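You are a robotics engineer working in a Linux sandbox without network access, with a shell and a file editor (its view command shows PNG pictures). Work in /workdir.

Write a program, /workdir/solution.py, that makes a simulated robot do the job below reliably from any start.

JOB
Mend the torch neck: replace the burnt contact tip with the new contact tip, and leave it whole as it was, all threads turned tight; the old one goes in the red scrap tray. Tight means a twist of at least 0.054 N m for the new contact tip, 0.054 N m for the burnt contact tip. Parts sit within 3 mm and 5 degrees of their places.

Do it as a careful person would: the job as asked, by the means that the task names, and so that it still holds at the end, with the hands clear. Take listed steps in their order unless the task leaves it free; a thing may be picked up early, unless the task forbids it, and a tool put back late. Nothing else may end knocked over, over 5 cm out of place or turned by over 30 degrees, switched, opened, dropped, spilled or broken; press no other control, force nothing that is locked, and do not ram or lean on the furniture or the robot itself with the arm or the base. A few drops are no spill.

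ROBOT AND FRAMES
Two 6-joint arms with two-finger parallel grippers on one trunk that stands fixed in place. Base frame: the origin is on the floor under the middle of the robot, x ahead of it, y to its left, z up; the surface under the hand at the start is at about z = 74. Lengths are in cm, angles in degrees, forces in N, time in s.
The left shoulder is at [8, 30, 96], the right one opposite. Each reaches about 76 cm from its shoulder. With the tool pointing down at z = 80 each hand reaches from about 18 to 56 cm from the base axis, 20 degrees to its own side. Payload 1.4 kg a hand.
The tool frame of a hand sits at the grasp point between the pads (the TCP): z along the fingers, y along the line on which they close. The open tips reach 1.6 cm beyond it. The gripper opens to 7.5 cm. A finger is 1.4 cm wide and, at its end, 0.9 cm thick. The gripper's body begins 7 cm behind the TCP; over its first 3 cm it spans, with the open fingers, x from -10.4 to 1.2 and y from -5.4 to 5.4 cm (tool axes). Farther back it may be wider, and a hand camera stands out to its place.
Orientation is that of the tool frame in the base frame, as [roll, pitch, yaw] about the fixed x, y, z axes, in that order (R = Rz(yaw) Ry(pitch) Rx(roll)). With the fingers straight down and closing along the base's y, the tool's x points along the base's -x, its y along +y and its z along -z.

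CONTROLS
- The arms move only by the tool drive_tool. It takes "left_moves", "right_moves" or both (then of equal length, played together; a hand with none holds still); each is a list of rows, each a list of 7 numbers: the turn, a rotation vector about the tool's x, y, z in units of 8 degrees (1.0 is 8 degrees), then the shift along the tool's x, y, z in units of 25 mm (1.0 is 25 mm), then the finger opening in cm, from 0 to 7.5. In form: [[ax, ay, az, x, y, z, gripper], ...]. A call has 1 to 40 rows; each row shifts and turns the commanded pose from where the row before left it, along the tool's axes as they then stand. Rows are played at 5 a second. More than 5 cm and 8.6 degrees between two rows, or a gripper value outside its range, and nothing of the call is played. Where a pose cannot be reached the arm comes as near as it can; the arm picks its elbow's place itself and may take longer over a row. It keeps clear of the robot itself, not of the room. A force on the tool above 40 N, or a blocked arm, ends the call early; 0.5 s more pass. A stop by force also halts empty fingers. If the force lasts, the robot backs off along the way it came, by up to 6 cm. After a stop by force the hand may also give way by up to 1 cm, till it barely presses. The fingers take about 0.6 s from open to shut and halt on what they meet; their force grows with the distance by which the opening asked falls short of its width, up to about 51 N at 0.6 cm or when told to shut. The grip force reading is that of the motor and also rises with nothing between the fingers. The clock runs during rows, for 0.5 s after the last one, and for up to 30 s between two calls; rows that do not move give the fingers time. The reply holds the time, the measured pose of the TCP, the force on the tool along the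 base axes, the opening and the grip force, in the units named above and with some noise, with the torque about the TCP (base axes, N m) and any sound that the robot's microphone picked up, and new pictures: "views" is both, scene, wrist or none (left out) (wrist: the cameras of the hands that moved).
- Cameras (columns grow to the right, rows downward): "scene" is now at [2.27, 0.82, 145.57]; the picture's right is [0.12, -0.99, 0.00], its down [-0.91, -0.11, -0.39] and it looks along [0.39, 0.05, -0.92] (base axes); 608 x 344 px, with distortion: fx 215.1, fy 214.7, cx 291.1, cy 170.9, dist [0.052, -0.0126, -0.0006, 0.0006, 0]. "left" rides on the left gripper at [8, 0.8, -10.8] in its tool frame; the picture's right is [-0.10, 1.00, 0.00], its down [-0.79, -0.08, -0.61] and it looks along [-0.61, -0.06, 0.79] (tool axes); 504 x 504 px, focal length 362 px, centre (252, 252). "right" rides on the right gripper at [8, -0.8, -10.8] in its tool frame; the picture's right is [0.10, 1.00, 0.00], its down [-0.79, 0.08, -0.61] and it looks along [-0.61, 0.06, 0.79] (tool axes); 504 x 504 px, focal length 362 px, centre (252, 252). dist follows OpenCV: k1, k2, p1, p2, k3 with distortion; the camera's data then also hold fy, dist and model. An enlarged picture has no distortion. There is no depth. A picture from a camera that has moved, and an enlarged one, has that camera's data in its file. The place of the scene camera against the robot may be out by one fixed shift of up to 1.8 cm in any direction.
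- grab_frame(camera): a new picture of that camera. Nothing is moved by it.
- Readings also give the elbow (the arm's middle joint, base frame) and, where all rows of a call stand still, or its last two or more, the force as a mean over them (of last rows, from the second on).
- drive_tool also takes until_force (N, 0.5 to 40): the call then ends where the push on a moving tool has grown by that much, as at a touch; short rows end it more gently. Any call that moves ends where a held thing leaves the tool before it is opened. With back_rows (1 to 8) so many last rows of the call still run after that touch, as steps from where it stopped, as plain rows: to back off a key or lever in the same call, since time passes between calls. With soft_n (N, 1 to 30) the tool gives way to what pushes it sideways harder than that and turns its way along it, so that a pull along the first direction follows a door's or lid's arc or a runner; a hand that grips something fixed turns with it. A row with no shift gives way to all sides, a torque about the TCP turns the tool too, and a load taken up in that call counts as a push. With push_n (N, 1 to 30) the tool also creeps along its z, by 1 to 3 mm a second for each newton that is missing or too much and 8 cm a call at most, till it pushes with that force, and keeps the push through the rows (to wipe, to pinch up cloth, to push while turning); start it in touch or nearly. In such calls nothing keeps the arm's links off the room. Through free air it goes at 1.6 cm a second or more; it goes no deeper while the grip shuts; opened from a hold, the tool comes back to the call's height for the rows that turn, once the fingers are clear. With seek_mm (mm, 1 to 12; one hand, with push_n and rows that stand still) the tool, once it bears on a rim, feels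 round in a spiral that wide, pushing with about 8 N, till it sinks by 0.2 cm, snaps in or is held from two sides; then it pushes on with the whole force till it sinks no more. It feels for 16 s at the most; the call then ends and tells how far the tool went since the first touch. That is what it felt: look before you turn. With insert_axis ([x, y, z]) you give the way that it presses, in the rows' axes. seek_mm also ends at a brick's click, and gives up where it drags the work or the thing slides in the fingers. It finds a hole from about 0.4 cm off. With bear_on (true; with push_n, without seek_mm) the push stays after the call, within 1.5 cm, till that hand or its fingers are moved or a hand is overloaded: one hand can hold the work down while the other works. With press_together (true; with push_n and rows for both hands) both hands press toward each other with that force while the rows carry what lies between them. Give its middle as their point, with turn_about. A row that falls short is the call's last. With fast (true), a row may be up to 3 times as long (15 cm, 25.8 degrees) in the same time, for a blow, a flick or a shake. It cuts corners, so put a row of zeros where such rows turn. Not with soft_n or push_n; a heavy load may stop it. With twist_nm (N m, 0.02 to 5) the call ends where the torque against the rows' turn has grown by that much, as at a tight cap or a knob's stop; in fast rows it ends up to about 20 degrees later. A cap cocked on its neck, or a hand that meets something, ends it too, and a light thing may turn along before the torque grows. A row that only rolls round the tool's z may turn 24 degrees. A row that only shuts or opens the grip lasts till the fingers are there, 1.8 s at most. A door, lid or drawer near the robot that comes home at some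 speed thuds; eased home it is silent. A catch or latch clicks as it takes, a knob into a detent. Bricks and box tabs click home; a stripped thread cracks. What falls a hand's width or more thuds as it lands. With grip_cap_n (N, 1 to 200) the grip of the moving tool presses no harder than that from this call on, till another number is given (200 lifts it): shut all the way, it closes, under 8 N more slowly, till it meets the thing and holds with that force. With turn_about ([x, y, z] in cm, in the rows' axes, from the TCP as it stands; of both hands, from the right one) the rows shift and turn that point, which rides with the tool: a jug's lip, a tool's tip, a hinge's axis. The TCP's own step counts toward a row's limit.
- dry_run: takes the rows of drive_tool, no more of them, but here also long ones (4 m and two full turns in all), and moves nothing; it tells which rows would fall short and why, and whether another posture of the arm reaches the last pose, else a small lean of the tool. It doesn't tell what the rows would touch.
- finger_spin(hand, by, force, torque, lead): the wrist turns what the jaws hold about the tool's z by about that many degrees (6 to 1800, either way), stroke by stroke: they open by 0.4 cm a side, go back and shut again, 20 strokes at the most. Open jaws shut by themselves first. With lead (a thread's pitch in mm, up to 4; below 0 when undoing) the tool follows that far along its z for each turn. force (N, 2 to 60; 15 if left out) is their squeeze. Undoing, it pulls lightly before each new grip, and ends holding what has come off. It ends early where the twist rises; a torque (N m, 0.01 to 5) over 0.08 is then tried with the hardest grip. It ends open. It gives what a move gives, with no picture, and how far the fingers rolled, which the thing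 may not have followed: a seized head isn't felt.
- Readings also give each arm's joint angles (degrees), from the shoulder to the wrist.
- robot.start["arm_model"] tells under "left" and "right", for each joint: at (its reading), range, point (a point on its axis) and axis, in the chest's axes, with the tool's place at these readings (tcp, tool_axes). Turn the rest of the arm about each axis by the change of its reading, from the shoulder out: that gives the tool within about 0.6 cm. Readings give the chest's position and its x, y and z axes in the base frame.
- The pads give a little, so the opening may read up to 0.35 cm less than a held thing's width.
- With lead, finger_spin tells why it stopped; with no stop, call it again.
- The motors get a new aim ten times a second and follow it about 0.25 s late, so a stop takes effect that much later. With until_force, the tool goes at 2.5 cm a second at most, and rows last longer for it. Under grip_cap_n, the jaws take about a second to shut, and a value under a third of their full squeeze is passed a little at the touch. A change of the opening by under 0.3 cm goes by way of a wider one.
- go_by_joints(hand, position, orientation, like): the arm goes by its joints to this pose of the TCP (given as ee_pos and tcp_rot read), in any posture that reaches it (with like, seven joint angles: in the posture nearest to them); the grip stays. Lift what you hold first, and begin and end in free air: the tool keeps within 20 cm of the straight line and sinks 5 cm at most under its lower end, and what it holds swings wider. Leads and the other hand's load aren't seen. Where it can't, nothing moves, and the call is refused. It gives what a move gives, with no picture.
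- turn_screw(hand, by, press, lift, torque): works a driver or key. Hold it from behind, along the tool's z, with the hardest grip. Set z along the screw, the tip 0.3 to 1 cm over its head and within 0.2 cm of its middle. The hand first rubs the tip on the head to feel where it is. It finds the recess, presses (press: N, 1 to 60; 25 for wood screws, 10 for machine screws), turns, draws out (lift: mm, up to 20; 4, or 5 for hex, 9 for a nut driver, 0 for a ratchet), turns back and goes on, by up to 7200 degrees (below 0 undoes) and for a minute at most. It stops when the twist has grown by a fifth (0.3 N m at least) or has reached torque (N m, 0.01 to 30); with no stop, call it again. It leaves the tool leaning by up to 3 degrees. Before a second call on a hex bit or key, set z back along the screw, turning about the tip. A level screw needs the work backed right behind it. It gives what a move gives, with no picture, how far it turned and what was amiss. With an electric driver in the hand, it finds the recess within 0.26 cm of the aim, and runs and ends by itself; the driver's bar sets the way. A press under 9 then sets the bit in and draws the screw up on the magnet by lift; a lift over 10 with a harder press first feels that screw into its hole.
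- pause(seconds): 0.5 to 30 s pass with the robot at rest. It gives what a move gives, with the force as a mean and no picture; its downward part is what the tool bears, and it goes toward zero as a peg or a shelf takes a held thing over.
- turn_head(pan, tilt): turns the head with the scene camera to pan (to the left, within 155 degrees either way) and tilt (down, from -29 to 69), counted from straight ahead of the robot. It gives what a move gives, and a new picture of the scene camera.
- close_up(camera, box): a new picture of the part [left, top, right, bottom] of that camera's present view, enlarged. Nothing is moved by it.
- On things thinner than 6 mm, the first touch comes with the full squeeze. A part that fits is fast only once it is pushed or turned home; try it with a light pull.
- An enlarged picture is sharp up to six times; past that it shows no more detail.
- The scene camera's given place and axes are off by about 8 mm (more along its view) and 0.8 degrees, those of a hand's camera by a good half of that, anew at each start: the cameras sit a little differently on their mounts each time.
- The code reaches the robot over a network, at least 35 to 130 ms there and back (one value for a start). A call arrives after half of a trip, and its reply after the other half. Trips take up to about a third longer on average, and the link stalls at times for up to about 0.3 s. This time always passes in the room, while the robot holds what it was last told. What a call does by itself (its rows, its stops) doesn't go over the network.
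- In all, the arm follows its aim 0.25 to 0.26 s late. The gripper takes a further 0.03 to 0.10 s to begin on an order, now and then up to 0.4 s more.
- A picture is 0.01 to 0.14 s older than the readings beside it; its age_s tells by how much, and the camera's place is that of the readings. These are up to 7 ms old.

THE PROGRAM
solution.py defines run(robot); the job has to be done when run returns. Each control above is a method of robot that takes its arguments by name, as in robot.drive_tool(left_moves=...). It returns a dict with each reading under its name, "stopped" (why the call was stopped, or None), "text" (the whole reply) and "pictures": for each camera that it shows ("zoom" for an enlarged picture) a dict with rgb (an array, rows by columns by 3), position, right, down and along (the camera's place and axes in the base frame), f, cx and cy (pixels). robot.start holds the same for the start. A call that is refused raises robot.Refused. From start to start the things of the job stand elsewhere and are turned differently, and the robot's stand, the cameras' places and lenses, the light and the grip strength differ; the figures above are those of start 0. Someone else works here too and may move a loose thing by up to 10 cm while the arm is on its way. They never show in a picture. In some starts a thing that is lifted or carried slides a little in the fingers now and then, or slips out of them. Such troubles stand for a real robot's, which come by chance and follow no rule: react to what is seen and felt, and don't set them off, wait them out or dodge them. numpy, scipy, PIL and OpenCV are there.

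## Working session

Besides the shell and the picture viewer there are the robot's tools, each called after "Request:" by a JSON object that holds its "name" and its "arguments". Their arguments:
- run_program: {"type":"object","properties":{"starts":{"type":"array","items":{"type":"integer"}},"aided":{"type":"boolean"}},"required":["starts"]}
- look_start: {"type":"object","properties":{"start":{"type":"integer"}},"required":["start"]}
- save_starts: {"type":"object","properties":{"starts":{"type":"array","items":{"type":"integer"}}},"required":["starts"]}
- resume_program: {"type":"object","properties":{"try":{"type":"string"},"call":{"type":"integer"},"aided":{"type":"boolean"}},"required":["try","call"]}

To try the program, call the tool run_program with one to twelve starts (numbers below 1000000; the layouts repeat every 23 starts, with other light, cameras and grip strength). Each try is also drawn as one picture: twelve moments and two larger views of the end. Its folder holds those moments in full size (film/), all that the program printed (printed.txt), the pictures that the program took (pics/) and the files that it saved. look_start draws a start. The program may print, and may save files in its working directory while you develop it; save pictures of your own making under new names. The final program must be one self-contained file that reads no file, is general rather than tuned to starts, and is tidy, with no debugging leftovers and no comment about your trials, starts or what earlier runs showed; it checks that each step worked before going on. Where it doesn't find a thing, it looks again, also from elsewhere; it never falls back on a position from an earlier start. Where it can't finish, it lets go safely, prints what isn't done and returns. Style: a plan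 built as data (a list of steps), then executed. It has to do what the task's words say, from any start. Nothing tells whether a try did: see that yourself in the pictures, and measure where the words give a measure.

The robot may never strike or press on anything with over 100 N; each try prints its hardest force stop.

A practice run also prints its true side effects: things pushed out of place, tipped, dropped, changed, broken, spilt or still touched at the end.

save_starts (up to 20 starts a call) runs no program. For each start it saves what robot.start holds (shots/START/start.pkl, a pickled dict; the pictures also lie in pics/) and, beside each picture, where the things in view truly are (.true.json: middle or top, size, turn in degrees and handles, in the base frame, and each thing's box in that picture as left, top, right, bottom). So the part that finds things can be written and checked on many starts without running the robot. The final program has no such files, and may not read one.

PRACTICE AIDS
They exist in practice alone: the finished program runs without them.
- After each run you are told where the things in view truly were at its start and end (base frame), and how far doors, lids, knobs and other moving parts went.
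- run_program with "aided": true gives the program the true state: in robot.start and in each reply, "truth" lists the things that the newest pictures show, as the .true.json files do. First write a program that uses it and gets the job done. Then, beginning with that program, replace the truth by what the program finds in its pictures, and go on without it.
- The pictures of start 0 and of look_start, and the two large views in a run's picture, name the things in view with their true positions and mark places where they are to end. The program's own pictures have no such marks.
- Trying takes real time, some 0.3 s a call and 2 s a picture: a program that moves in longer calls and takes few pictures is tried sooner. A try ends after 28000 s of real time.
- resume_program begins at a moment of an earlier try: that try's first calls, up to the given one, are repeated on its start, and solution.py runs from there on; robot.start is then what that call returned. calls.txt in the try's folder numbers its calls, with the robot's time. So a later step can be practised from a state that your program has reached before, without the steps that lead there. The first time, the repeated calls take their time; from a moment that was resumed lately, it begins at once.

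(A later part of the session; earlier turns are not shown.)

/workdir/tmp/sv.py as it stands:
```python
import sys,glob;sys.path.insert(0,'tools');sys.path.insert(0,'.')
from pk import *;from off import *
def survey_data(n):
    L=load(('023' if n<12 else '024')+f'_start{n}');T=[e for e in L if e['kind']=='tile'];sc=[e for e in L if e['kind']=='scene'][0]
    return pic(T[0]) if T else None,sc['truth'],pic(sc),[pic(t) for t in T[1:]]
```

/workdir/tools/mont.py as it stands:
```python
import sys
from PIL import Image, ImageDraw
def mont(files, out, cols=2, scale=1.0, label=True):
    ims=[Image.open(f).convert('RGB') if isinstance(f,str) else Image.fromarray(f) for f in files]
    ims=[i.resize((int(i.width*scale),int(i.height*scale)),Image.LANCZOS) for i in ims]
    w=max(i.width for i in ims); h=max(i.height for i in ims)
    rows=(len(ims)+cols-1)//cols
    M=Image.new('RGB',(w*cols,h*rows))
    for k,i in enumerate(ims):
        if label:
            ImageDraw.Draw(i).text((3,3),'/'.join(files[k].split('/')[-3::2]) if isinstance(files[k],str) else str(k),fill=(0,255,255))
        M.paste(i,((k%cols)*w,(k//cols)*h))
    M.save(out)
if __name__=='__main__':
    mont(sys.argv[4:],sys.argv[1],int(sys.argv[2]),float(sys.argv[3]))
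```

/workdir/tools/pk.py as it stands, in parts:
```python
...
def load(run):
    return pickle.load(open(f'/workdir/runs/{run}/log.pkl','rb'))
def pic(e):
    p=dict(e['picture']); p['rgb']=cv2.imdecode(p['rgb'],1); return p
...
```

```bash
cd /workdir; cat src/c_fit.py src/d_eye.py
```

```text
# ---------------------------------------------------------------- seeing turned parts

class Shape:
    """A turned part as (radius, height) outlines: its solid, and the edges and colour that show."""

    def __init__(self, solid, sides, rings, painted, middle):
        self.solid, self.sides, self.rings = np.array(solid), sides, rings
        self.painted, self.middle = np.array(painted), middle
        self.radius, self.length = self.solid.max(0)

    def edges(self, origin, axis):
        """Points, tangents and outward marks of the edges that a camera at (0, 0, 0) sees."""
        height = -origin @ axis
        toward = -origin - height * axis
        distance = np.linalg.norm(toward)
        frame = np.array([toward / distance, np.cross(axis, toward / distance), axis])
        points, tangents = [], []
        for (r0, h0), (r1, h1), count in self.sides:
            slope = (r1 - r0) / (h1 - h0)
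            cos = np.clip((r0 + slope * (height - h0)) / distance, -1, 1)
            share = (np.arange(count) + 0.5) / count
            for sin in np.sqrt(1 - cos ** 2) * np.array([1, -1]):
                radius = r0 + (r1 - r0) * share
                points.append(np.c_[radius * cos, radius * sin, h0 + (h1 - h0) * share])
                tangents.append(np.tile([slope * cos, slope * sin, 1], (count, 1)))
        for radius, level, count in self.rings:
            phase = (np.arange(count) + 0.5) * 2 * np.pi / count
            points.append(np.c_[radius * np.cos(phase), radius * np.sin(phase), np.full(count, level)])
            tangents.append(np.c_[-np.sin(phase), np.cos(phase), np.zeros(count)])
        points, tangents = np.vstack(points), np.vstack(tangents)
        along = np.r_[np.arange(0.02, 0.6, 0.04), np.arange(0.6, 8, 0.15)]
        rays = points[:, None] + unit([distance, 0, height] - points)[:, None] * along[:, None]
        wall = np.interp(rays[..., 2], self.solid[:, 1], self.solid[:, 0], left=-1, right=-1)
        seen = ~(np.hypot(rays[..., 0], rays[..., 1]) < wall - 0.006).any(1)
        return origin + points @ frame, tangents @ frame, seen

    def hull(self, origin, axis, outline=None):
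        """Circles of points round the part."""
        outline = self.solid if outline is None else outline
        x = unit(np.cross(axis, [0.3, 0.2, 0.9] if abs(axis[2]) < 0.8 else [1.0, 0, 0]))
        phase = np.linspace(0, 2 * np.pi, 24, endpoint=False)[:, None]
        circle = np.cos(phase) * x + np.sin(phase) * np.cross(axis, x)
        return origin + outline[:, 1, None, None] * axis + outline[:, 0, None, None] * circle

    def mask(self, picture, origin, axis, size, offset=(0, 0), outline=None):
        mask = np.zeros(size, np.uint8)
        circles = (pixel(picture, self.hull(origin, axis, self.painted if outline is None else outline)) + offset) * 16
        for a, b in zip(circles, circles[1:]):
            cv2.fillConvexPoly(mask, cv2.convexHull(np.vstack([a, b]).astype(np.int32)), 1, shift=4)
        return mask


NECK = Shape(solid=[(1.236, -1.6), (1.24, 0), (1.24, 4.383), (0.694, 6.9)],
             sides=[((1.236, -1.45), (1.236, -0.1), 8), ((1.24, 0.1), (1.24, 4.383), 28), ((1.24, 4.383), (0.694, 6.9), 18)],
             rings=[(0.694, 6.9, 40), (0.465, 6.9, 40), (1.24, 0, 40), (1.236, -1.59, 40), (1.24, 1.515, 40)],
             painted=[(1.24, 0), (1.24, 4.383), (0.694, 6.9)], middle=3.5)
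NOZZLE = Shape(NECK.solid[1:], NECK.sides[1:], NECK.rings[:3] + NECK.rings[4:], NECK.painted, 3.5)
HOLDER = Shape(solid=[(1.236, -1.6), (1.236, 0), (0.909, 0.001), (0.909, 1.07), (0.69, 1.526), (0.69, 3.136), (0.648, 3.195)],
               sides=[((1.236, -1.5), (1.236, -0.1), 14), ((0.909, 0.1), (0.909, 1.07), 10), ((0.909, 1.07), (0.69, 1.526), 3),
                      ((0.69, 1.6), (0.69, 3.1), 16)],
               rings=[(1.236, -1.6, 44), (1.236, 0, 30), (0.909, 0.002, 40), (0.69, 2.29, 30)],
               painted=[(0.909, 0), (0.909, 1.07), (0.69, 1.526), (0.69, 3.17)], middle=1.2)
MOUTH = Shape(HOLDER.solid, HOLDER.sides, HOLDER.rings + [(0.45, 3.196, 30), (0.69, 3.136, 36)], HOLDER.painted, 1.6)
TIP = Shape(solid=[(0.38, 0), (0.38, 0.799), (0.588, 0.8), (0.588, 2.72), (0.236, 4.2)],
            sides=[((0.588, 0.9), (0.588, 2.72), 20), ((0.588, 2.72), (0.236, 4.2), 16)],
            rings=[(0.588, 0.8, 48), (0.06, 4.2, 12), (0.236, 4.2, 24)],
            painted=[(0.38, 0), (0.38, 0.799), (0.6, 0.8), (0.6, 2.7), (0.25, 4.2)], middle=2.4)


def balanced(picture):
    """The picture's colours with the cast taken out; most of what is seen is grey."""
    return cv2.GaussianBlur(picture["rgb"].astype(np.float32) / picture["cast"], (0, 0), 0.7)


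def colour_cast(rgb):
    sample = rgb[::3, ::3].reshape(-1, 3).astype(np.float32)
    sample = sample[(sample.mean(1) > 50) & (sample.max(1) < 245)]
    return np.median(sample / sample.mean(1, keepdims=True), 0).astype(np.float32)


def ramp(x, low, high):
    return np.clip((x - low) / (high - low), 0, 1)


def warm(picture, low, high, strength=0.3):
    """How surely each pixel has a warm hue between low and high (0 is red, 1 is yellow)."""
    red, green, blue = cv2.split(balanced(picture))
    hue = (green - blue) / np.maximum(red - blue, 1)
    return ramp((red - blue) / (red + 12), strength - 0.1, strength + 0.1) * ramp(hue, low - 0.05, low + 0.05) * ramp(-hue, -high - 0.05, -high + 0.05)


def copper(picture):
    return warm(picture, 0.15, 0.56)


def brass(picture):
    return warm(picture, 0.55, 0.9)


def tray_red(picture):
    return warm(picture, -0.2, 0.15, 0.45)


def plate_blue(picture):
    red, _, blue = cv2.split(balanced(picture))
    return ramp((blue - red) / (blue + 12), 0.2, 0.36)


def sooty(picture):
    brightness = balanced(picture).max(2)
    return ramp(-brightness / np.percentile(brightness, 70), -0.62, -0.48) * (1 - tray_red(picture)) * (1 - plate_blue(picture))


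def blobs(colour, gap=1):
    """The pixels (column, row) of each patch of a colour; patches less than `gap` apart count as one."""
    mask = (colour > 0.5).astype(np.uint8)
    labels = cv2.connectedComponents(cv2.dilate(mask, np.ones((gap, gap), np.uint8)))[1] * mask
    sizes = np.bincount(labels.ravel())
    return [np.argwhere(labels == k)[:, ::-1] for k in range(1, len(sizes)) if sizes[k] > 25]


def match(shape, picture, colour, origin, axis, reach):
    """Shift a part's expected outline onto the colour in the picture. Returns its origin and a score."""
    best, pad = (origin, -1.0), 160
    padded = cv2.copyMakeBorder(colour.astype(np.float32), pad, pad, pad, pad, cv2.BORDER_CONSTANT)
    centre = origin + shape.middle * axis
    for scale in (1.0, 0.93, 1.07):
        place = centre * scale - shape.middle * axis
        outline = pixel(picture, shape.hull(place, axis, shape.painted)).reshape(-1, 2)
        rim = max(2, int(0.2 * shape.painted[:, 0].max() * 2 * picture["f"] / centre[2]))
        corner = np.floor(outline.min(0)).astype(int) - rim - 1
        size = np.ceil(outline.max(0)).astype(int) + rim + 1 - corner
        if centre[2] < 3 or (size >= np.array(padded.shape[::-1])).any():
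            continue
        inside = shape.mask(picture, place, axis, size[::-1], -corner)
        around = cv2.dilate(inside, cv2.getStructuringElement(cv2.MORPH_ELLIPSE, (2 * rim + 1,) * 2)) - inside
        score = cv2.matchTemplate(padded, (inside / inside.sum() - 0.8 * around / around.sum()).astype(np.float32), cv2.TM_CCORR)
        rows, columns = np.indices(score.shape)
        shift = np.stack([columns, rows], -1) - pad - corner
        away = np.linalg.norm(shift, axis=-1) / (reach * picture["f"] / centre[2])
        at = np.unravel_index(np.argmax(np.where(away < 1, score - 0.1 * away ** 2, -9)), score.shape)
        if away[at] < 1 and score[at] > best[1]:
            found = ray(picture, pixel(picture, centre) + shift[at]) * centre[2] * scale
            best = (found - shape.middle * axis, float(score[at]))
    return best


def nearest_edges(image, pixels, normals, reach):
    """Offset along each normal of the likeliest edge, and its strength."""
    along = np.arange(-reach - 3, reach + 3.01, 0.5)
    profile = 0
    for side in (-1.5, 0, 1.5):
        at = (pixels[:, None] + normals[:, None] * along[:, None] + side * (normals[:, None, ::-1] * [1, -1])).astype(np.float32)
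        profile = profile + cv2.remap(image, at[..., 0], at[..., 1], cv2.INTER_LINEAR, borderMode=cv2.BORDER_REPLICATE) / 3
    slope = 2 * np.linalg.norm(gaussian_filter1d(profile, max(1.6, reach / 3), axis=1, order=1), axis=2)
    peak = (slope >= np.roll(slope, 1, 1)) & (slope > np.roll(slope, -1, 1)) & (np.abs(along) <= reach)
    score = np.where(peak, np.sqrt(slope) * np.exp(-0.75 * (along / reach) ** 2), 0)
    rows, at = np.arange(len(pixels)), np.clip(score.argmax(1), 1, len(along) - 2)
    before, top, after = slope[rows, at - 1], slope[rows, at], slope[rows, at + 1]
    offset = along[at] + 0.5 * np.clip(0.5 * (before - after) / np.minimum(before - 2 * top + after, -1e-6), -1, 1)
    return offset, np.where(score.max(1) > 0, top, 0)


class Sighting:
    """A part's pose in a camera's frame, and the share of its edges that were found there."""

    def __init__(self, origin, axis, quality=0.0):
        self.origin, self.axis, self.quality = origin, axis, quality

    def moved(self, frame):
        return Sighting(apply(frame, self.origin), frame[:3, :3] @ self.axis, self.quality)

    def at(self, height):
        return self.origin + height * self.axis

    def frame(self):
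        """A frame with its z along the axis and its y as near as can be to the outer frame's y."""
        x = np.cross([0, 1, 0], self.axis)
        x = unit(x if np.linalg.norm(x) > 0.1 else np.cross(UP, self.axis))
        return pose(np.c_[x, np.cross(self.axis, x), self.axis], self.origin)

    def standing(self):
        return self.axis[2] > 0.7


def fit_edges(shape, picture, image, origin, axis, expected, doubt, hidden, reaches):
    """Pull a part's edges onto those of the picture; `doubt` (degrees) ties its axis to the expected one."""
    size = np.array(image.shape[1::-1])
    quality = 0.0
    for reach in reaches:
        points, tangents, seen = shape.edges(origin, axis)
        pixels = pixel(picture, points)
        seen &= (pixels > 4).all(1) & (pixels < size - 5).all(1) & ~hidden(points)
        if seen.sum() < 20:
            return Sighting(origin, axis, 0.0)
        points, tangents, pixels = points[seen], tangents[seen], pixels[seen]
        normals = unit(pixel(picture, points + 1e-3 * tangents) - pixels)[:, ::-1] * [-1, 1]
        offset, strength = nearest_edges(image, pixels, normals, reach)
        trust = np.minimum(1, strength / 5) * (strength > 1.2)
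        centre = origin + shape.middle * axis
        push = np.c_[normals, -(normals * points[:, :2]).sum(1) / points[:, 2]] * picture["f"] / points[:, 2:]
        first = unit(np.cross(axis, centre))
        swings = np.array([first, np.cross(axis, first)])
        jacobian = np.c_[push, np.cross(points - centre, push) @ swings.T]
        noise = max(0.45, reach / 5)
        tie = np.diag([0.05, 0.05, 0.05, 0, 0]) + np.diag([0, 0, 0, 1, 1]) * (3 * noise / math.radians(doubt)) ** 2
        wanted = np.r_[0, 0, 0, swings @ np.cross(axis, expected)]
        step = np.zeros(5)
        for spread in (3, 2, 1, 1, 1):
            weight = trust / (1 + ((offset - jacobian @ step) / (noise * spread)) ** 2)
            step = np.linalg.solve(jacobian.T @ (jacobian * weight[:, None]) + tie, jacobian.T @ (weight * offset) + tie @ wanted)
        axis = turn(step[3:] @ swings) @ axis
        origin = centre + step[:3] - shape.middle * axis
        quality = float(np.mean((strength > 1.2) * np.exp(-0.5 * ((offset - jacobian @ step) / 0.8) ** 2)))
    return Sighting(origin, axis, quality)


def fit(shape, picture, origin, axis, doubt, hidden):
    """The best of several edge fits that start round a guess."""
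    red, green, blue = cv2.split(picture["rgb"].astype(np.float32))
    image = np.dstack([(red + green + blue) * 0.233, red - blue, (red + blue) / 2 - green])
    centre = origin + shape.middle * axis
    first = unit(np.cross(axis, centre))
    fits = []
    for scale, tilt, reach in [(1, 0, 5), (1, 0, 18), (1, 1, 10), (1, -1, 10), (0.96, 0, 10), (1.04, 0, 10)]:
        guess = turn(first * math.radians(tilt * min(doubt, 5))) @ axis
        reaches = [r for r in (18, 14, 10, 10, 7, 7, 5, 5, 3, 3, 2.5, 2.5) if r <= reach]
        fits.append(fit_edges(shape, picture, image, centre * scale - shape.middle * guess, guess, axis, doubt, hidden, reaches))
    return max(fits, key=lambda found: found.quality)



def spot(shape, picture, colour):
    """Poses in the room, standing or lying on the bench, in which a part would explain a patch of its colour.
    For each patch a list of them, the likeliest first; the quality is the overlap with the patch."""
    to_camera, patches = np.linalg.inv(picture["camera"]), []
    for blob in blobs(colour):
        middle, guesses = blob.mean(0), []
        for axis in [UP] + [heading(yaw) for yaw in range(0, 360, 6)]:
            level = TABLE + (shape.middle if axis[2] else shape.radius)
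            guess = Sighting(ground(picture, middle, level) - shape.middle * axis, axis)
            seen = guess.moved(to_camera)
            span = shape.length * picture["f"] / max(seen.at(shape.middle)[2], 8)
            if np.ptp(blob, axis=0).max() > 1.4 * span or len(blob) < 0.05 * span ** 2:
                continue
            size = int(3 * span)
            mask = shape.mask(picture, seen.origin, seen.axis, (size, size), size / 2 - middle)
            if not mask.any():
                continue
            centre = np.argwhere(mask).mean(0)[::-1]
            columns, rows = np.clip(np.rint(blob - middle + centre), 0, size - 1).astype(int).T
            shared = mask[rows, columns].sum()
            origin = ground(picture, middle - centre + size / 2, level) - shape.middle * axis
            guesses.append(Sighting(origin, axis, shared / (len(blob) + mask.sum() - shared) + 0.1 * axis[2]))
        if guesses:
            patches.append(sorted(guesses, key=lambda guess: -guess.quality))
    return patches


# ---------------------------------------------------------------- the bench

NECK_HEIGHT = 10.4     # of the nozzle's foot over the bench; the heights below are counted from that foot
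MOUTH_HEIGHT = 3.2     # where the holder's threaded bore opens
SEAT_HEIGHT = 2.4      # the foot of a tip that is screwed home
TRAY_SIZE = np.array([6.5, 4.5, 2.8])
TRAY_FLOOR = 0.4
# Boxes (two corners, rounding) in a frame that has its origin under the neck and its x toward the clamp.
FIXTURE = [((2.3, -3.8, 0), (13.7, 3.8, 1.2), 0), ((6, -1.6, 0), (16, 1.6, 6), 0),
           ((0, -0.8, 2.8), (7, 0.8, 5.2), 0.7), ((-0.8, -0.8, 4), (0.8, 0.8, 9), 0.7),
           ((-1.25, -1.25, 8), (1.25, 1.25, 11.6), 1.1), ((-0.7, -0.7, 10), (0.7, 0.7, 13.7), 0.6),
           ((-18, -1.6, 0), (-10, 1.6, 0.8), 0), ((-16, -1.6, 0), (-12, 1.6, 1.4), 0)]
TRAY_WALLS = [((-6.5, -4.5, 0), (6.5, -3.9, 2.8), 0), ((-6.5, 3.9, 0), (6.5, 4.5, 2.8), 0),
              ((-6.5, -4.5, 0), (-5.9, 4.5, 2.8), 0), ((5.9, -4.5, 0), (6.5, 4.5, 2.8), 0)]
# The leaflet, in a frame at the lower edge of its large blue drawing: x up its slope, z out of its face.
LEAFLET = [((-3, -12.5, -6), (30, 30, 0), 0)]
LEAFLET_SLOPE = 54
# The top view of the bench: its corner (x, y), the size of a cell, and the number of cells.
MAP_CORNER, MAP_CELL, MAP_CELLS = np.array([10.0, -48.0]), 0.25, (300, 384)


class Part:
    """A loose part. `place` is its pose in the room, or None while it is in the hand or lost."""

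    def __init__(self, name, shape, colour, grip):
        self.name, self.shape, self.colour, self.grip = name, shape, colour, grip
        self.place = None
        self.likely = []        # places at which the head sees something like the part
        self.doubted = False    # whether it has been reached for in vain
        self.tried = []         # the grips of those tries
        self.taken_from = None

    def middle(self):
        return self.place.at(self.shape.middle)


def cell_of(points):
    cells = np.rint((np.asarray(points)[..., :2] - MAP_CORNER) / MAP_CELL).astype(int)
    return np.clip(cells, 0, np.subtract(MAP_CELLS, 1))


def top_view(picture, image, level):
    """An image laid onto a level plane, as a map of the bench; 0 where the picture does not reach."""
    cells = np.moveaxis(np.indices(MAP_CELLS), 0, -1) * MAP_CELL + MAP_CORNER
    points = apply(np.linalg.inv(picture["camera"]), np.dstack([cells, np.full(MAP_CELLS, level)]))
    points[..., 2] = np.maximum(points[..., 2], 0.1)
    at = np.clip(pixel(picture, points), -9, 9999).astype(np.float32)
    return cv2.remap(image.astype(np.float32), at[..., 0], at[..., 1], cv2.INTER_LINEAR)


def rectangle(picture, blob, level):
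    """Middle, length, width and yaw of the rectangle round a patch that lies at this level."""
    centre, (a, b), yaw = cv2.minAreaRect(ground(picture, blob, level)[:, :2].astype(np.float32))
    return np.r_[centre, level], max(a, b), min(a, b), yaw + (90 if b > a else 0)


class Bench:
    """What is known of the things on the bench, and how far points are from them."""

    def __init__(self):
        self.neck = self.fixture = self.tray = self.leaflet = None
        self.nozzle = Part("nozzle", NOZZLE, copper, 2.4)
        self.burnt = Part("burnt tip", TIP, sooty, 2.35)
        self.new = Part("new tip", TIP, copper, 2.35)
        self.parts = [self.nozzle, self.burnt, self.new]

    def on_neck(self, part):
        if part.place is None or part.place.origin[2] < self.neck[2] - 1.5:
            return False
        return np.linalg.norm((part.place.origin - self.neck)[:2]) < 0.8

    def in_tray(self, point):
        return self.tray is not None and (np.abs(apply(np.linalg.inv(self.tray), point)[:2]) < TRAY_SIZE[:2]).all()

    def distances(self, points, skip=()):
        """How far each point is from the nearest thing; the bench top itself is left out."""
        solids = [(self.fixture, FIXTURE), (self.tray, TRAY_WALLS), (self.leaflet, LEAFLET)]
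        for part in self.parts:
            if part.place is not None and part not in skip:
                r = part.shape.radius
                solids.append((part.place.frame(), [((-r, -r, -0.2), (r, r, part.shape.length + 0.1), 0.8 * r)]))
        nearest = np.full(len(points), np.inf)
        for frame, boxes in solids:
            if frame is not None:
                local = (points - frame[:3, 3]) @ frame[:3, :3]
                for low, high, rounding in boxes:
                    out = np.maximum(low - local, local - high) + rounding
                    far = np.sqrt((np.maximum(out, 0) ** 2).sum(1)) + np.minimum(out.max(1), 0) - rounding
                    nearest = np.minimum(nearest, far)
        return nearest

    # -- finding things in a picture

    def find_neck(self, picture):
        """The neck is where a copper nozzle stands over the end of a blue plate."""
        best, colour, to_camera = 0.35, copper(picture), np.linalg.inv(picture["camera"])
        for blob in blobs(plate_blue(picture), 15):
            centre, length, width, yaw = rectangle(picture, blob, TABLE + 0.8)
            for way in (yaw, yaw + 180) if 9.5 < length < 12.5 and 2.8 < width < 8.7 else ():
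                foot = centre - 8 * heading(way) + (NECK_HEIGHT - 0.8) * UP
                guess = Sighting(foot, UP).moved(to_camera)
                origin, score = match(NOZZLE, picture, colour, guess.origin, guess.axis, 3.0)
                score -= 0.1 * abs(width - 7.3)
                if score > best:
                    middle = pixel(picture, origin + NOZZLE.middle * guess.axis)
                    best, self.neck = score, ground(picture, middle, foot[2] + NOZZLE.middle) - NOZZLE.middle * UP
                    self.fixture = flat_pose(self.neck, way)
        note("neck", neck=self.neck, score=best)
        return self.neck is not None

    def find_leaflet(self, picture):
        """The leaflet shows by the nearest of the long blue strips in its drawings."""
        strips = [rectangle(picture, blob, TABLE + 2.3) for blob in blobs(plate_blue(picture))]
        strips = [s for s in strips if 11.5 < s[1] < 15.5 and 2.2 < s[2] < 5.5
                  and np.linalg.norm(apply(np.linalg.inv(self.fixture), s[0]) - [8, 0, 0]) > 7]
        if strips:
            centre, _, width, yaw = min(strips, key=lambda strip: np.linalg.norm(strip[0][:2]))
            yaw += 90 if heading(yaw + 90) @ centre > 0 else -90
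            slope = turn(UP * math.radians(yaw)) @ turn([0, -math.radians(LEAFLET_SLOPE), 0])
            self.leaflet = pose(slope, centre - width / 2 * heading(yaw))

    def find_tray(self, picture):
        """Lay the tray's outline over the red in the picture; what is dark may hide a part of it."""
        red = tray_red(picture)
        evidence = top_view(picture, red - (1 - red) * (1 - sooty(picture)), TABLE + 1.5)
        evidence = cv2.GaussianBlur(evidence, (0, 0), 0.7 / MAP_CELL)
        cells = (np.moveaxis(np.indices((65, 65)), 0, -1) - 32) * MAP_CELL
        best, tray = 0.4, None
        for yaw in range(0, 180, 5):
            inside = (np.abs(cells @ flat_pose(UP, yaw)[:2, :2]) < TRAY_SIZE[:2]).all(2).astype(np.float32)
            score = cv2.filter2D(evidence, -1, inside / inside.sum(), borderType=cv2.BORDER_CONSTANT)
            at = np.unravel_index(np.argmax(score), score.shape)
            if score[at] > best:
                best, tray = score[at], flat_pose(MAP_CORNER + np.array(at) * MAP_CELL, yaw)
        note("tray", tray=tray if tray is None else np.r_[tray[:2, 3], yaw_of(tray[:3, 0])], score=best)
        self.tray = self.tray if tray is None else tray
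        return tray is not None

    def candidates(self, part, picture, colour=None):
        """The patches of a picture that may be this part, loose on the bench; the likeliest first."""
        colour, patches = part.colour(picture) if colour is None else colour, []
        mounted = [(other.shape, other.place) for other in self.parts if self.on_neck(other)]
        for shape, place in [(HOLDER, Sighting(self.neck, UP))] + mounted:
            seen = place.moved(np.linalg.inv(picture["camera"]))
            if seen.at(shape.length)[2] > 3:
                mask = shape.mask(picture, seen.origin, seen.axis, colour.shape, outline=shape.solid)
                colour = colour * (1 - cv2.dilate(mask, np.ones((3, 3), np.uint8)))
        for guesses in spot(part.shape, picture, colour):
            middle = guesses[0].at(part.shape.middle)
            if guesses[0].quality > 0.4 and np.linalg.norm(middle - self.neck) < 40 and not self.drawn(picture, middle):
                patches.append(guesses)
        return sorted(patches, key=lambda guesses: -guesses[0].quality)

    def drawn(self, picture, point):
        """Whether what seems to lie at a point is a drawing in the leaflet."""
        if self.leaflet is None:
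            return False
        eye, end = apply(np.linalg.inv(self.leaflet), [picture["camera"][:3, 3], point])
        if end[2] > 0.3 or eye[2] < 1:
            return False
        return LEAFLET[0][0][1] < (eye + (end - eye) * eye[2] / (eye[2] - end[2]))[1] < LEAFLET[0][1][1]

    def bare(self, picture):
        """A map of how far each place of the bench is from the nearest edge or thing."""
        rgb = cv2.GaussianBlur(balanced(picture), (0, 0), 0.8)
        grey = rgb.mean(2)
        slope = np.hypot(*np.gradient(np.log(grey + 10)))
        plain = (slope < 0.025) & (np.ptp(rgb, axis=2) < 0.2 * grey) & (grey > 0.55 * np.median(grey))
        labels = cv2.connectedComponents((top_view(picture, plain, TABLE) > 0.5).astype(np.uint8), connectivity=4)[1]
        near = labels[tuple(cell_of([self.neck + 10 * heading(yaw) for yaw in range(0, 360, 5)]).T)]
        bench = labels == np.bincount(near, near > 0).argmax()
        return cv2.distanceTransform(bench.astype(np.uint8), cv2.DIST_L2, 5) * MAP_CELL
```

```bash
cd /workdir; cat src/z_dev.py src/z_drop.py tools/sum.sh tools/sub.py tmp/rj.py tools/pk.py; ls runs | tail -30
```

```text
_run = run
def run(robot):
    try: _run(Spy(robot))
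    finally: dump()


# dev hook: let a part fall in the middle of a carry
import random as _random, hashlib as _hash
_H = {}
def _arm_hook(robot):
    rng = _random.Random(_hash.md5(repr((robot.start["left_ee_pos"], robot.start["right_ee_pos"], SALT)).encode()).hexdigest())
    _H.update(rng=rng, name=rng.choice(NAMES), skip=0, left=1)
    if _H["name"] == "nozzle": _H["skip"] = rng.choice([0, 1])
    log("HOOK plan", _H["name"], _H["skip"])
_travel = Hand.travel
def _hooked(self, goal):
    if self.part is not None and self.part.name == _H["name"] and _H["left"]:
        if _H["skip"]:
            _H["skip"] -= 1
        else:
            _H["left"] -= 1
            follow = self.follow
            def cut(path):
                del self.follow
                k = _H["rng"].randrange(1, len(path) + 1)
                aims = self.led(path)[:k]
                grips = [0.0] * len(aims); grips[-1] = 4.0
                self.send(aims + aims[-1:] * 2, grips + [4.0, 4.0])
                self.fingers(0, 5)
                log("HOOK dropped", self.part.name, k, len(path), self.tool()[:3, 3])
                self.feel()
            self.follow = cut
    return _travel(self, goal)
Hand.travel = _hooked
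_run2 = run
def run(robot):
    _arm_hook(robot); _run2(robot)
SALT, NAMES = 1, ["nozzle", "burnt tip", "new tip", "new tip"]
#!/bin/bash
# sum.sh RUNPREFIX : short summary of every try
for d in /workdir/runs/$1_start*; do echo "== $(basename $d) $(grep -E '^(Done|Not done)' $d/printed.txt | cut -c1-60) $(tail -1 $d/log.txt | cut -d' ' -f1-2)"; grep -E "TROUBLE|ELSEWHERE|thud|crack|stopped|HOOK${2:+|$2}" $d/log.txt | grep -v "TROUBLE what=the .* arm stopped" | cut -c1-150; done
def sub(name, old, new):
    p='/workdir/src/'+name; s=open(p).read()
    assert s.count(old)==1, (name, s.count(old), old[:70])
    open(p,'w').write(s.replace(old,new))
def between(name, a, b, new):
    p='/workdir/src/'+name; s=open(p).read()
    assert s.count(a)==1, (name, s.count(a), a)
    i=s.index(a); j=s.index(b,i+1) if b else len(s)
    open(p,'w').write(s[:i]+new+s[j:])
# rebuild a Job from a log at a call
import sys;sys.path[:0]=['/workdir/tools','/workdir']
from pk import *;from off import *
import solution
from solution import *
def rebuild(run,call):
    n=int(run.split('start')[1]);L=[e for e in load(run) if e['call']<=call]
    J=Job(fake(n%23));B=J.bench
    ov=[pic(e) for e in L if e['kind']=='overview']
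    B.find_neck(ov[0]);B.find_leaflet(ov[-1]);B.find_tray(ov[-1]);J.picture=ov[-1]
    J.dark_at_first=cv2.dilate(sooty(ov[0]),np.ones((3,3),np.uint8))
    last=[e for e in L if e['kind']=='call'][-1]['reply']
    for h in J.hands:
        s=[e for e in L if e['kind']=='sight' and e['side']==h.side]
        if s: h.errors=s[-1]['errors'];h.calibrated=True;h.eye=lambda errors=None,E=s[-1]['eye']:E
        h.read(last)
    s=[e for e in L if e['kind']=='sight'][-1]
    J.hand=[h for h in J.hands if h.side==s['side']][0]
    return J,B,L,Sighting(*s['found']).moved(s['eye'])
import pickle, sys, cv2, numpy as np
sys.path.insert(0,'/workdir/tools')
from mont import mont
def load(run):
    return pickle.load(open(f'/workdir/runs/{run}/log.pkl','rb'))
def pic(e):
    p=dict(e['picture']); p['rgb']=cv2.imdecode(p['rgb'],1); return p
if __name__=='__main__':
    L=load(sys.argv[1]); calls=set(map(int,sys.argv[4:]))
    mont([pic(e)['rgb'] for e in L if 'picture' in e and e['call'] in calls],'/workdir/tmp/m.png',int(sys.argv[2]),float(sys.argv[3]))
029_start41
029_start42
029_start43
029_start44
030_start23
030_start34
031_start24
031_start34
031_start36
031_start37
031_start38
031_start39
031_start40
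031_start41
031_start42
031_start43
031_start44
031_start45
032_start0
032_start1
032_start10
032_start11
032_start18
032_start2
032_start3
032_start4
032_start5
032_start6
032_start7
032_start9
```

```bash
cd /workdir; bash tools/sum.sh 032 | cut -c1-140; for n in 2 3 4 5; do echo "== $n"; grep -E " push " runs/032_start$n/log.txt | tail -5 | cut -c1-150; grep -E "height name=nozzle" runs/032_start$n/log.txt; done
```

```text
== 032_start0 Not done: start the new tip in its thread; screw the new tip #515 t1068
HOOK plan new tip 0
#229 !! drive_tool None ['heard: thud']
HOOK dropped new tip 7 14 [ 49.14 -10.69  90.5 ]
#230 t481 TROUBLE what=the new tip slipped out of the fingers
#241 t499 TROUBLE what=there is no way to grip the new tip where it is
#272 t565 TROUBLE what=there is no way to grip the new tip where it is
#307 t640 TROUBLE what=there is no way to grip the new tip where it is
#342 t715 TROUBLE what=there is no way to grip the new tip where it is
#380 t796 TROUBLE what=there is no way to grip the new tip where it is
#403 !! drive_tool stopped in row 14 (right hand): the held thing left the tool; the commanded pose is now the measured one ['heard: thud', 
#444 t928 TROUBLE what=there is no way to grip the new tip where it is
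#484 t1007 TROUBLE what=there is no way to grip the new tip where it is
== 032_start1 Not done: put the burnt tip in the scrap tray; start the new #587 
HOOK plan burnt tip 0
#198 !! drive_tool None ['heard: thud']
HOOK dropped burnt tip 1 15 [43.08 -2.04 92.14]
#199 t414 TROUBLE what=the burnt tip slipped out of the fingers
#211 t432 TROUBLE what=there is no way to grip the burnt tip where it is
#287 t586 ELSEWHERE name=burnt tip guess=[46.72 18.66 73.11] found=None
#292 t599 TROUBLE what=there is no way to grip the burnt tip where it is
#346 t723 TROUBLE what=the burnt tip is not to be seen
#400 t849 TROUBLE what=the burnt tip is not to be seen
#450 t966 TROUBLE what=there is no way to grip the burnt tip where it is
#504 t1089 TROUBLE what=the burnt tip is not to be seen
#558 t1214 TROUBLE what=the burnt tip is not to be seen
== 032_start10 Done: the new tip is tight, the nozzle is on, and the burnt  #453 t955
HOOK plan burnt tip 0
HOOK dropped burnt tip 2 15 [46.28 -8.55 91.32]
#193 t400 TROUBLE what=the burnt tip slipped out of the fingers
== 032_start11 Not done: put the burnt tip in the scrap tray; start the new #453 t943
HOOK plan new tip 0
#183 !! drive_tool stopped in row 14 (left hand): the held thing left the tool; the commanded pose is now the measured one ['stopped in row 
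#195 t402 TROUBLE what=there is no way to grip the burnt tip where it is
#265 t532 TROUBLE what=there is no way to grip the burnt tip where it is
#324 t667 TROUBLE what=the scrap tray is out of the right hand's reach
#334 t690 ELSEWHERE name=burnt tip guess=[44.76 -5.39 74.59] found=[46.93 -8.35 74.3 ]
#341 t702 TROUBLE what=the burnt tip is not where it was
#373 t773 TROUBLE what=the scrap tray is out of the left hand's reach
#386 t800 ELSEWHERE name=burnt tip guess=[41.75  1.26 74.59] found=[37.   -1.89 76.59]
#390 t809 ELSEWHERE name=burnt tip guess=[37.   -1.89 76.59] found=[38.26 -1.13 74.76]
#414 t861 TROUBLE what=the scrap tray is out of the left hand's reach
#446 t930 TROUBLE what=the scrap tray is out of the left hand's reach
== 032_start18 Not done: push the nozzle back on #470 t998
HOOK plan nozzle 1
#388 !! drive_tool None ['heard: thud, thud']
HOOK dropped nozzle 14 17 [43.66  2.52 96.14]
#389 t835 TROUBLE what=the nozzle slipped out of the fingers
#401 t854 TROUBLE what=there is no way to grip the nozzle where it is
#408 t869 TROUBLE what=there is no way to grip the nozzle where it is
#419 t892 TROUBLE what=there is no way to grip the nozzle where it is
#430 t915 TROUBLE what=there is no way to grip the nozzle where it is
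#441 t938 TROUBLE what=there is no way to grip the nozzle where it is
#452 t960 TROUBLE what=there is no way to grip the nozzle where it is
#463 t983 TROUBLE what=there is no way to grip the nozzle where it is
== 032_start2 Done: the new tip is tight, the nozzle is on, and the burnt  #432 t928
HOOK plan new tip 0
HOOK dropped new tip 3 12 [38.76  1.55 87.72]
#218 t460 TROUBLE what=the new tip slipped out of the fingers
== 032_start3 Done: the new tip is tight, the nozzle is on, and the burnt  #572 !!
HOOK plan nozzle 0
#68 !! drive_tool None ['heard: thud']
HOOK dropped nozzle 12 20 [33.74 20.23 93.09]
#69 t119 TROUBLE what=the nozzle slipped out of the fingers
#415 !! drive_tool stopped in row 20 (left hand): the held thing left the tool; the commanded pose is now the measured one ['stopped in row 
#453 t979 TROUBLE what=the nozzle has to be gripped anew
#508 !! drive_tool stopped in row 2 (left hand): the arm was blocked; the commanded pose is now the measured one ['stops so far: 1', 'stoppe
== 032_start4 Done: the new tip is tight, the nozzle is on, and the burnt  #446 t942
HOOK plan burnt tip 0
HOOK dropped burnt tip 9 12 [ 49.83 -13.18  84.28]
#186 t399 TROUBLE what=the burnt tip slipped out of the fingers
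== 032_start5 Done: the new tip is tight, the nozzle is on, and the burnt  #447 t965
HOOK plan nozzle 1
HOOK dropped nozzle 19 19 [43.21 -1.58 95.38]
#383 t864 TROUBLE what=the nozzle slipped out of the fingers
== 032_start6 Done: the new tip is tight, the nozzle is on, and the burnt  #554 !!
HOOK plan burnt tip 0
#191 !! drive_tool None ['heard: thud']
HOOK dropped burnt tip 11 15 [36.51  4.28 85.  ]
#192 t398 TROUBLE what=the burnt tip slipped out of the fingers
#207 t425 TROUBLE what=there is no way to grip the burnt tip where it is
#227 !! drive_tool stopped in row 9 (right hand): the held thing left the tool; the commanded pose is now the measured one ['stopped in row 
#254 !! drive_tool stopped in row 12 (right hand): the held thing left the tool; the commanded pose is now the measured one ['stopped in row
#494 !! drive_tool stopped in row 2 (right hand): the arm was blocked; the commanded pose is now the measured one ['stops so far: 1', 'stopp
== 032_start7 Not done: push the nozzle back on #532 !!
HOOK plan nozzle 1
#390 !! drive_tool None ['heard: thud']
HOOK dropped nozzle 12 17 [36.21 -6.13 96.28]
#391 t835 TROUBLE what=the nozzle slipped out of the fingers
#435 t910 TROUBLE what=the tip's holder is not to be seen
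#451 t933 TROUBLE what=the tip's holder is not to be seen
#464 t952 TROUBLE what=the tip's holder is not to be seen
#478 t973 TROUBLE what=the tip's holder is not to be seen
#492 t994 TROUBLE what=the tip's holder is not to be seen
#506 t1014 TROUBLE what=the tip's holder is not to be seen
#519 t1033 TROUBLE what=the tip's holder is not to be seen
== 032_start9 Done: the new tip is tight, the nozzle is on, and the burnt  #476 t1023
HOOK plan new tip 0
#220 !! drive_tool None ['heard: thud']
HOOK dropped new tip 10 18 [42.93 -8.07 91.7 ]
#221 t466 TROUBLE what=the new tip slipped out of the fingers
#254 t532 TROUBLE what=the new tip has to be gripped anew
#263 t560 ELSEWHERE name=new tip guess=[ 36.19 -14.53  74.59] found=[ 34.23 -10.4   74.68]
== 2
#421 t914 push foot=[-0.09 -0.05  0.21] force=[ 1.6 -0.6  8.4] tilt=[-0.39  0.49]
#422 t915 push foot=[-0.15 -0.06  0.05] force=[ 1.3 -2.3 11. ] tilt=[-0.2   0.59]
#423 t916 push foot=[-0.28 -0.05 -0.26] force=[ 2.  -1.3 11.6] tilt=[0.07 0.65]
#424 t917 push foot=[-0.39 -0.02 -0.6 ] force=[ 1.  -0.8 14.6] tilt=[0.42 0.65]
#425 t918 push foot=[-0.45 -0.03 -0.72] force=[ 2.4 -1.8 18.9] tilt=[0.56 0.68]
#432 t928 height name=nozzle height=-0.03963428786166223 plain=[ 0.   -0.07 -0.04]
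== 3
#560 t1147 push foot=[ 0.02 -0.05  0.5 ] force=[ 1.6 -1.1  6.1] tilt=[-0.56  0.24]
#561 t1148 push foot=[-0.02 -0.03  0.37] force=[ 0.6 -0.9  7.2] tilt=[-0.47  0.19]
#562 t1149 push foot=[-0.04 -0.01  0.24] force=[ 1.7 -0.4 11.8] tilt=[-0.48  0.19]
#563 t1150 push foot=[-0.1   0.03 -0.15] force=[ 1.4  0.1 10.8] tilt=[-0.64  0.3 ]
#564 t1151 push foot=[-0.15  0.06 -0.25] force=[-0.6  1.4 14.9] tilt=[-0.48  0.19]
#571 t1160 height name=nozzle height=0.0034499561726846206 plain=[-0.03 -0.11 -0.  ]
== 4
#435 t929 push foot=[-0.05 -0.04  0.4 ] force=[ 2.8 -1.1  5.6] tilt=[-0.43  0.26]
#436 t930 push foot=[-0.09 -0.01  0.22] force=[ 1.8 -1.5  9.4] tilt=[-0.43  0.26]
#437 t931 push foot=[-0.12  0.01  0.06] force=[ 1.1 -2.4 12. ] tilt=[-0.27  0.15]
#438 t932 push foot=[-0.26  0.1  -0.37] force=[ 1.3 -0.6 11.9] tilt=[-0.1   0.04]
#439 t933 push foot=[-0.31  0.17 -0.54] force=[-0.7 -0.7 16. ] tilt=[ 0.1 -0.2]
#446 t942 height name=nozzle height=-0.019678499885702694 plain=[ 0.03 -0.08 -0.08]
== 5
#436 t952 push foot=[-0.1   0.14  0.42] force=[1.  1.8 4.3] tilt=[-0.34 -0.64]
#437 t953 push foot=[-0.11  0.13  0.26] force=[ 2.2  0.5 10.3] tilt=[-0.34 -0.64]
#438 t954 push foot=[-0.18  0.12  0.12] force=[ 1.6  0.2 12.2] tilt=[-0.21 -0.66]
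#439 t955 push foot=[-0.24  0.08 -0.33] force=[ 1.1  1.1 12.6] tilt=[-0.29 -0.72]
#440 t956 push foot=[-0.31  0.03 -0.4 ] force=[-0.4 -0.2 15.7] tilt=[-0.13 -0.6 ]
#447 t965 height name=nozzle height=-0.07504737663360861 plain=[-0.08  0.09 -0.01]
```

```bash
cd /workdir; for n in 0 1 18 11 6 7; do echo "== $n"; grep -E "neck neck=" runs/032_start$n/log.txt; awk '/HOOK dropped|held thing left/{f=1} f' runs/032_start$n/log.txt | grep -E "TRUE|grip name|put_down" | head -14 | cut -c1-130; done; cat tmp/g1.py | head -30; cat tools/off.py
```

```text
== 0
#6 t10 neck neck=[45.78 -9.53 84.4 ] score=0.8388550710678101
#245 t506 grip name=nozzle hand=right yaw=0 lean=30 held=30 cost=0.6
#257   TRUE gas nozzle [38.6, -12.9, 79.5] tilt 0 yaw -167.0
#258   TRUE gas nozzle [36.0, -14.2, 83.5] tilt 1 yaw -168.0
#259 t535 put_down point=[34.05 -7.03 74.  ] yaw=0 lean=29 bare=7.099999904632568
#260   TRUE gas nozzle [32.6, -6.3, 80.4] tilt 2 yaw -153.0
#263   TRUE gas nozzle [32.3, -6.5, 77.7] tilt 2 yaw -153.0
#264   TRUE gas nozzle [33.1, -5.8, 77.5] tilt 0 yaw -153.0
#280 t580 grip name=nozzle hand=right yaw=0 lean=15 held=15 cost=0.0
#292   TRUE gas nozzle [33.1, -5.9, 79.4] tilt 0 yaw -153.0
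#293   TRUE gas nozzle [32.2, -6.7, 84.4] tilt 0 yaw -153.0
#294 t610 put_down point=[ 37.69 -15.4   74.  ] yaw=-45 lean=15 bare=6.400000095367432
#295   TRUE gas nozzle [36.6, -14.3, 80.8] tilt 1 yaw 148.0
#298   TRUE gas nozzle [36.2, -14.5, 77.7] tilt 1 yaw 149.0
#299   TRUE gas nozzle [36.4, -14.4, 77.5] tilt 1 yaw 149.0
== 1
#6 t10 neck neck=[43.61 -3.24 84.4 ] score=0.8516047763824462
#215 t441 grip name=nozzle hand=right yaw=30 lean=15 held=15 cost=0.18
#230   TRUE gas nozzle [34.5, -5.8, 79.3] tilt 1 yaw -99.0
#231   TRUE gas nozzle [33.9, -6.8, 84.2] tilt 1 yaw -99.0
#232 t475 grip name=new tip hand=right yaw=-30 lean=15 held=15 cost=0.18
#232 t475 put_down point=[32.64  1.65 74.  ] yaw=0 lean=14 bare=5.800000190734863
#233   TRUE gas nozzle [33.8, 1.2, 80.7] tilt 2 yaw -122.0
#236   TRUE gas nozzle [33.7, 1.2, 77.8] tilt 2 yaw -121.0
#237   TRUE gas nozzle [33.8, 1.4, 77.5] tilt 1 yaw -121.0
#251 t518 grip name=burnt tip hand=left yaw=75 lean=15 held=96 cost=3.99
#300 t614 grip name=nozzle hand=left yaw=0 lean=22 held=22 cost=0.28
#315   TRUE gas nozzle [33.5, 1.6, 79.0] tilt 1 yaw -121.0
#316   TRUE gas nozzle [32.2, 3.0, 83.7] tilt 1 yaw -121.0
#317 t649 grip name=new tip hand=right yaw=-30 lean=15 held=15 cost=1.18
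#317 t649 put_down point=[34.47 -7.3  74.  ] yaw=0 lean=21 bare=6.099999904632568
== 18
#6 t10 neck neck=[43.54  2.13 84.4 ] score=0.8076276016235352
== 11
#6 t10 neck neck=[35.07  5.96 84.4 ] score=0.8216972541809082
#199 t410 grip name=nozzle hand=right yaw=30 lean=15 held=15 cost=2.68
#249   TRUE gas nozzle [24.5, 5.2, 79.1] tilt 1 yaw -134.0
#250   TRUE gas nozzle [24.3, 4.1, 84.0] tilt 2 yaw -133.0
#251 t495 grip name=new tip hand=right yaw=15 lean=30 held=30 cost=0.65
#251 t495 put_down point=[45.77 -5.93 74.  ] yaw=0 lean=14 bare=6.5
#252   TRUE gas nozzle [45.6, -5.1, 81.1] tilt 1 yaw 167.0
#255   TRUE gas nozzle [45.6, -5.0, 78.2] tilt 1 yaw 168.0
#256   TRUE gas nozzle [45.4, -5.1, 77.5] tilt 1 yaw 168.0
#273 t547 grip name=nozzle hand=right yaw=0 lean=15 held=15 cost=0.0
#285   TRUE gas nozzle [45.0, -5.5, 78.8] tilt 1 yaw 168.0
#286   TRUE gas nozzle [44.0, -6.1, 83.7] tilt 1 yaw 168.0
#287 t578 grip name=new tip hand=right yaw=15 lean=30 held=30 cost=0.65
#287 t578 put_down point=[25.29  8.04 74.  ] yaw=30 lean=15 bare=5.300000190734863
#288   TRUE gas nozzle [24.9, 8.7, 80.5] tilt 2 yaw -130.0
== 6
#6 t10 neck neck=[ 46.5  -13.16  84.4 ] score=0.8373143720626831
#212 t440 grip name=nozzle hand=right yaw=15 lean=30 held=30 cost=0.65
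#224   TRUE gas nozzle [37.6, -18.2, 79.4] tilt 0 yaw -156.0
#225   TRUE gas nozzle [35.5, -19.7, 83.6] tilt 1 yaw -155.0
#226 t469 grip name=new tip hand=right yaw=0 lean=15 held=15 cost=0.0
#226 t469 put_down point=[ 34.77 -10.67  74.  ] yaw=15 lean=29 bare=6.900000095367432
#227   TRUE gas nozzle [39.3, -20.1, 75.3] tilt 90 yaw -91.0
#238 t494 grip name=nozzle hand=right yaw=-15 lean=-15 held=75 cost=5.57
#253   TRUE gas nozzle [39.2, -20.1, 76.9] tilt 90 yaw -91.0
#254   TRUE gas nozzle [36.1, -19.6, 75.3] tilt 90 yaw -93.0
#268 t547 grip name=nozzle hand=right yaw=-22 lean=-28 held=62 cost=6.59
#284   TRUE gas nozzle [36.1, -19.8, 75.3] tilt 90 yaw -89.0
#285   TRUE gas nozzle [36.1, -19.9, 76.7] tilt 90 yaw -88.0
#286   TRUE gas nozzle [38.7, -20.0, 81.3] tilt 89 yaw -118.0
#287 t578 grip name=new tip hand=right yaw=0 lean=15 held=15 cost=0.0
== 7
#6 t10 neck neck=[39.26 -3.08 84.4 ] score=0.7726628255844117
#403 t853 grip name=nozzle hand=right yaw=16 lean=40 held=-50 cost=3.66
#424   TRUE gas nozzle [34.8, -8.2, 77.3] tilt 90 yaw -34.0
#425   TRUE gas nozzle [33.0, -11.0, 81.1] tilt 90 yaw -34.0
#427   TRUE gas nozzle [40.0, -3.1, 95.1] tilt 2 yaw -120.0
#432   TRUE gas nozzle [39.8, -2.9, 95.1] tilt 2 yaw -119.0
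#433   TRUE gas nozzle [39.6, -2.9, 91.2] tilt 2 yaw -120.0
#438   TRUE gas nozzle [39.5, -2.9, 91.4] tilt 2 yaw -120.0
#439   TRUE gas nozzle [39.6, -2.9, 92.2] tilt 2 yaw -120.0
#440   TRUE gas nozzle [39.6, -2.9, 96.6] tilt 2 yaw -120.0
#442   TRUE gas nozzle [39.8, -3.1, 94.8] tilt 2 yaw -120.0
#449   TRUE gas nozzle [39.7, -3.0, 91.3] tilt 1 yaw -120.0
#454   TRUE gas nozzle [39.8, -3.0, 91.9] tilt 1 yaw -120.0
#455   TRUE gas nozzle [39.8, -3.0, 96.0] tilt 1 yaw -120.0
#457   TRUE gas nozzle [39.8, -3.1, 95.4] tilt 1 yaw -120.0
import sys;sys.path.insert(0,'/workdir/tmp')
from sv import *
from solution import *
import time
TIPS={3:(62.4,7.8),5:(31,-12)}
def mkjob(n):
    J=Job(fake(n));B=J.bench;T=things(n)
    B.neck=np.r_[T['gas nozzle']['centre'][:2],84.4];B.fixture=flat_pose(B.neck,T['gas nozzle']['yaw']+180)
    B.tray=flat_pose(T['red scrap tray']['centre'],T['red scrap tray']['yaw'])
    L=T.get('leaflet',dict(centre=[75.2,1,0],yaw=-84));y=L['yaw']+90
    R=turn(UP*math.radians(y))@turn([0,-math.radians(54),0]);B.leaflet=pose(R,np.r_[L['centre'][:2],74]-9.65*heading(y)+R@[2.8,-8.7,0])
    tip=np.r_[T['new contact tip']['centre'][:2] if 'new contact tip' in T else TIPS[n],74]
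    B.new.place=Sighting(tip,UP)
    others=[B.tray[:3,3],tip]
    J.hand=min(J.hands,key=lambda hand:max(hand.reach(B.neck)+12,*map(hand.reach,others)));J.hand.calibrated=True
    return J,B
if __name__=='__main__':
  for n in range(23):
    J,B=mkjob(n);t0=time.time();h=J.hand
    B.nozzle.place=Sighting(B.neck,UP);J.choose_grip(B.nozzle);g0=LOG[-1];B.nozzle.place=None
    t1=time.time()
    hh,yaw,lean=J.choose_grip(B.new);g=LOG[-1];t2=time.time()
    hold=B.new.place.moved(np.linalg.inv(grip_pose(B.new,yaw,lean)));y=np.array(J.yaws_at_neck(hh,B.new,hold))-hh.bearing(B.neck)
    room=min(hh.room(backed(grip_pose(B.new,yaw,lean),b),3.4,[B.new]) for b in (0,2,4,6,8))
    h.part=B.burnt;h.hold=Sighting(HELD+1.5*np.array([.26,0,.966]),-np.array([.26,0,.966]));h.opening=1.1
    w=h.way_down(B.tray[:3,3]+.4*UP,[15,22,30,38,45,52],8)
    print(n,h.side,'noz',g0['yaw'],g0['lean'],'tip',g['hand'],g['yaw'],g['lean'],g['cost'],'room %.1f'%room,y.round(),'tray',w and (round(w[0]-h.bearing(B.tray[:3,3])),w[1]),'%.1f %.1f'%(t1-t0,t2-t1))
import pickle, json, sys, types
sys.path.insert(0,'/workdir/tools')
def start(n): return pickle.load(open(f'/workdir/shots/{n}/start.pkl','rb'))
def things(n):
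    out={}
    import glob
    for f in sorted(glob.glob(f'/workdir/shots/{n}/pics/*.true.json')):
        for t in json.load(open(f))['things']:
            if 'centre' in t: out[t['name']]=t
    return out
def fake(n): return types.SimpleNamespace(start=start(n))
```

```bash
cd /workdir; cat > tmp/v1.py <<'E'
import sys;sys.path[:0]=['/workdir/tools']
from pk import *
ims=[]
for n,c in ((0,241),(1,211),(18,401),(11,195),(6,207),(7,402)):
    L=load(f'032_start{n}');e=[e for e in L if e['kind']=='overview' and e['call']<=c][-1]
    im=pic(e)['rgb'];h,w=im.shape[:2];ims.append(im[int(h*.1):,int(w*.15):int(w*.85)])
mont(ims,'/workdir/tmp/m.png',3,1.0)
E
python3 tmp/v1.py; python3 -c "
import cv2;print(cv2.imread('/workdir/tmp/m.png').shape)"
```

```text
(624, 1275, 3)
```

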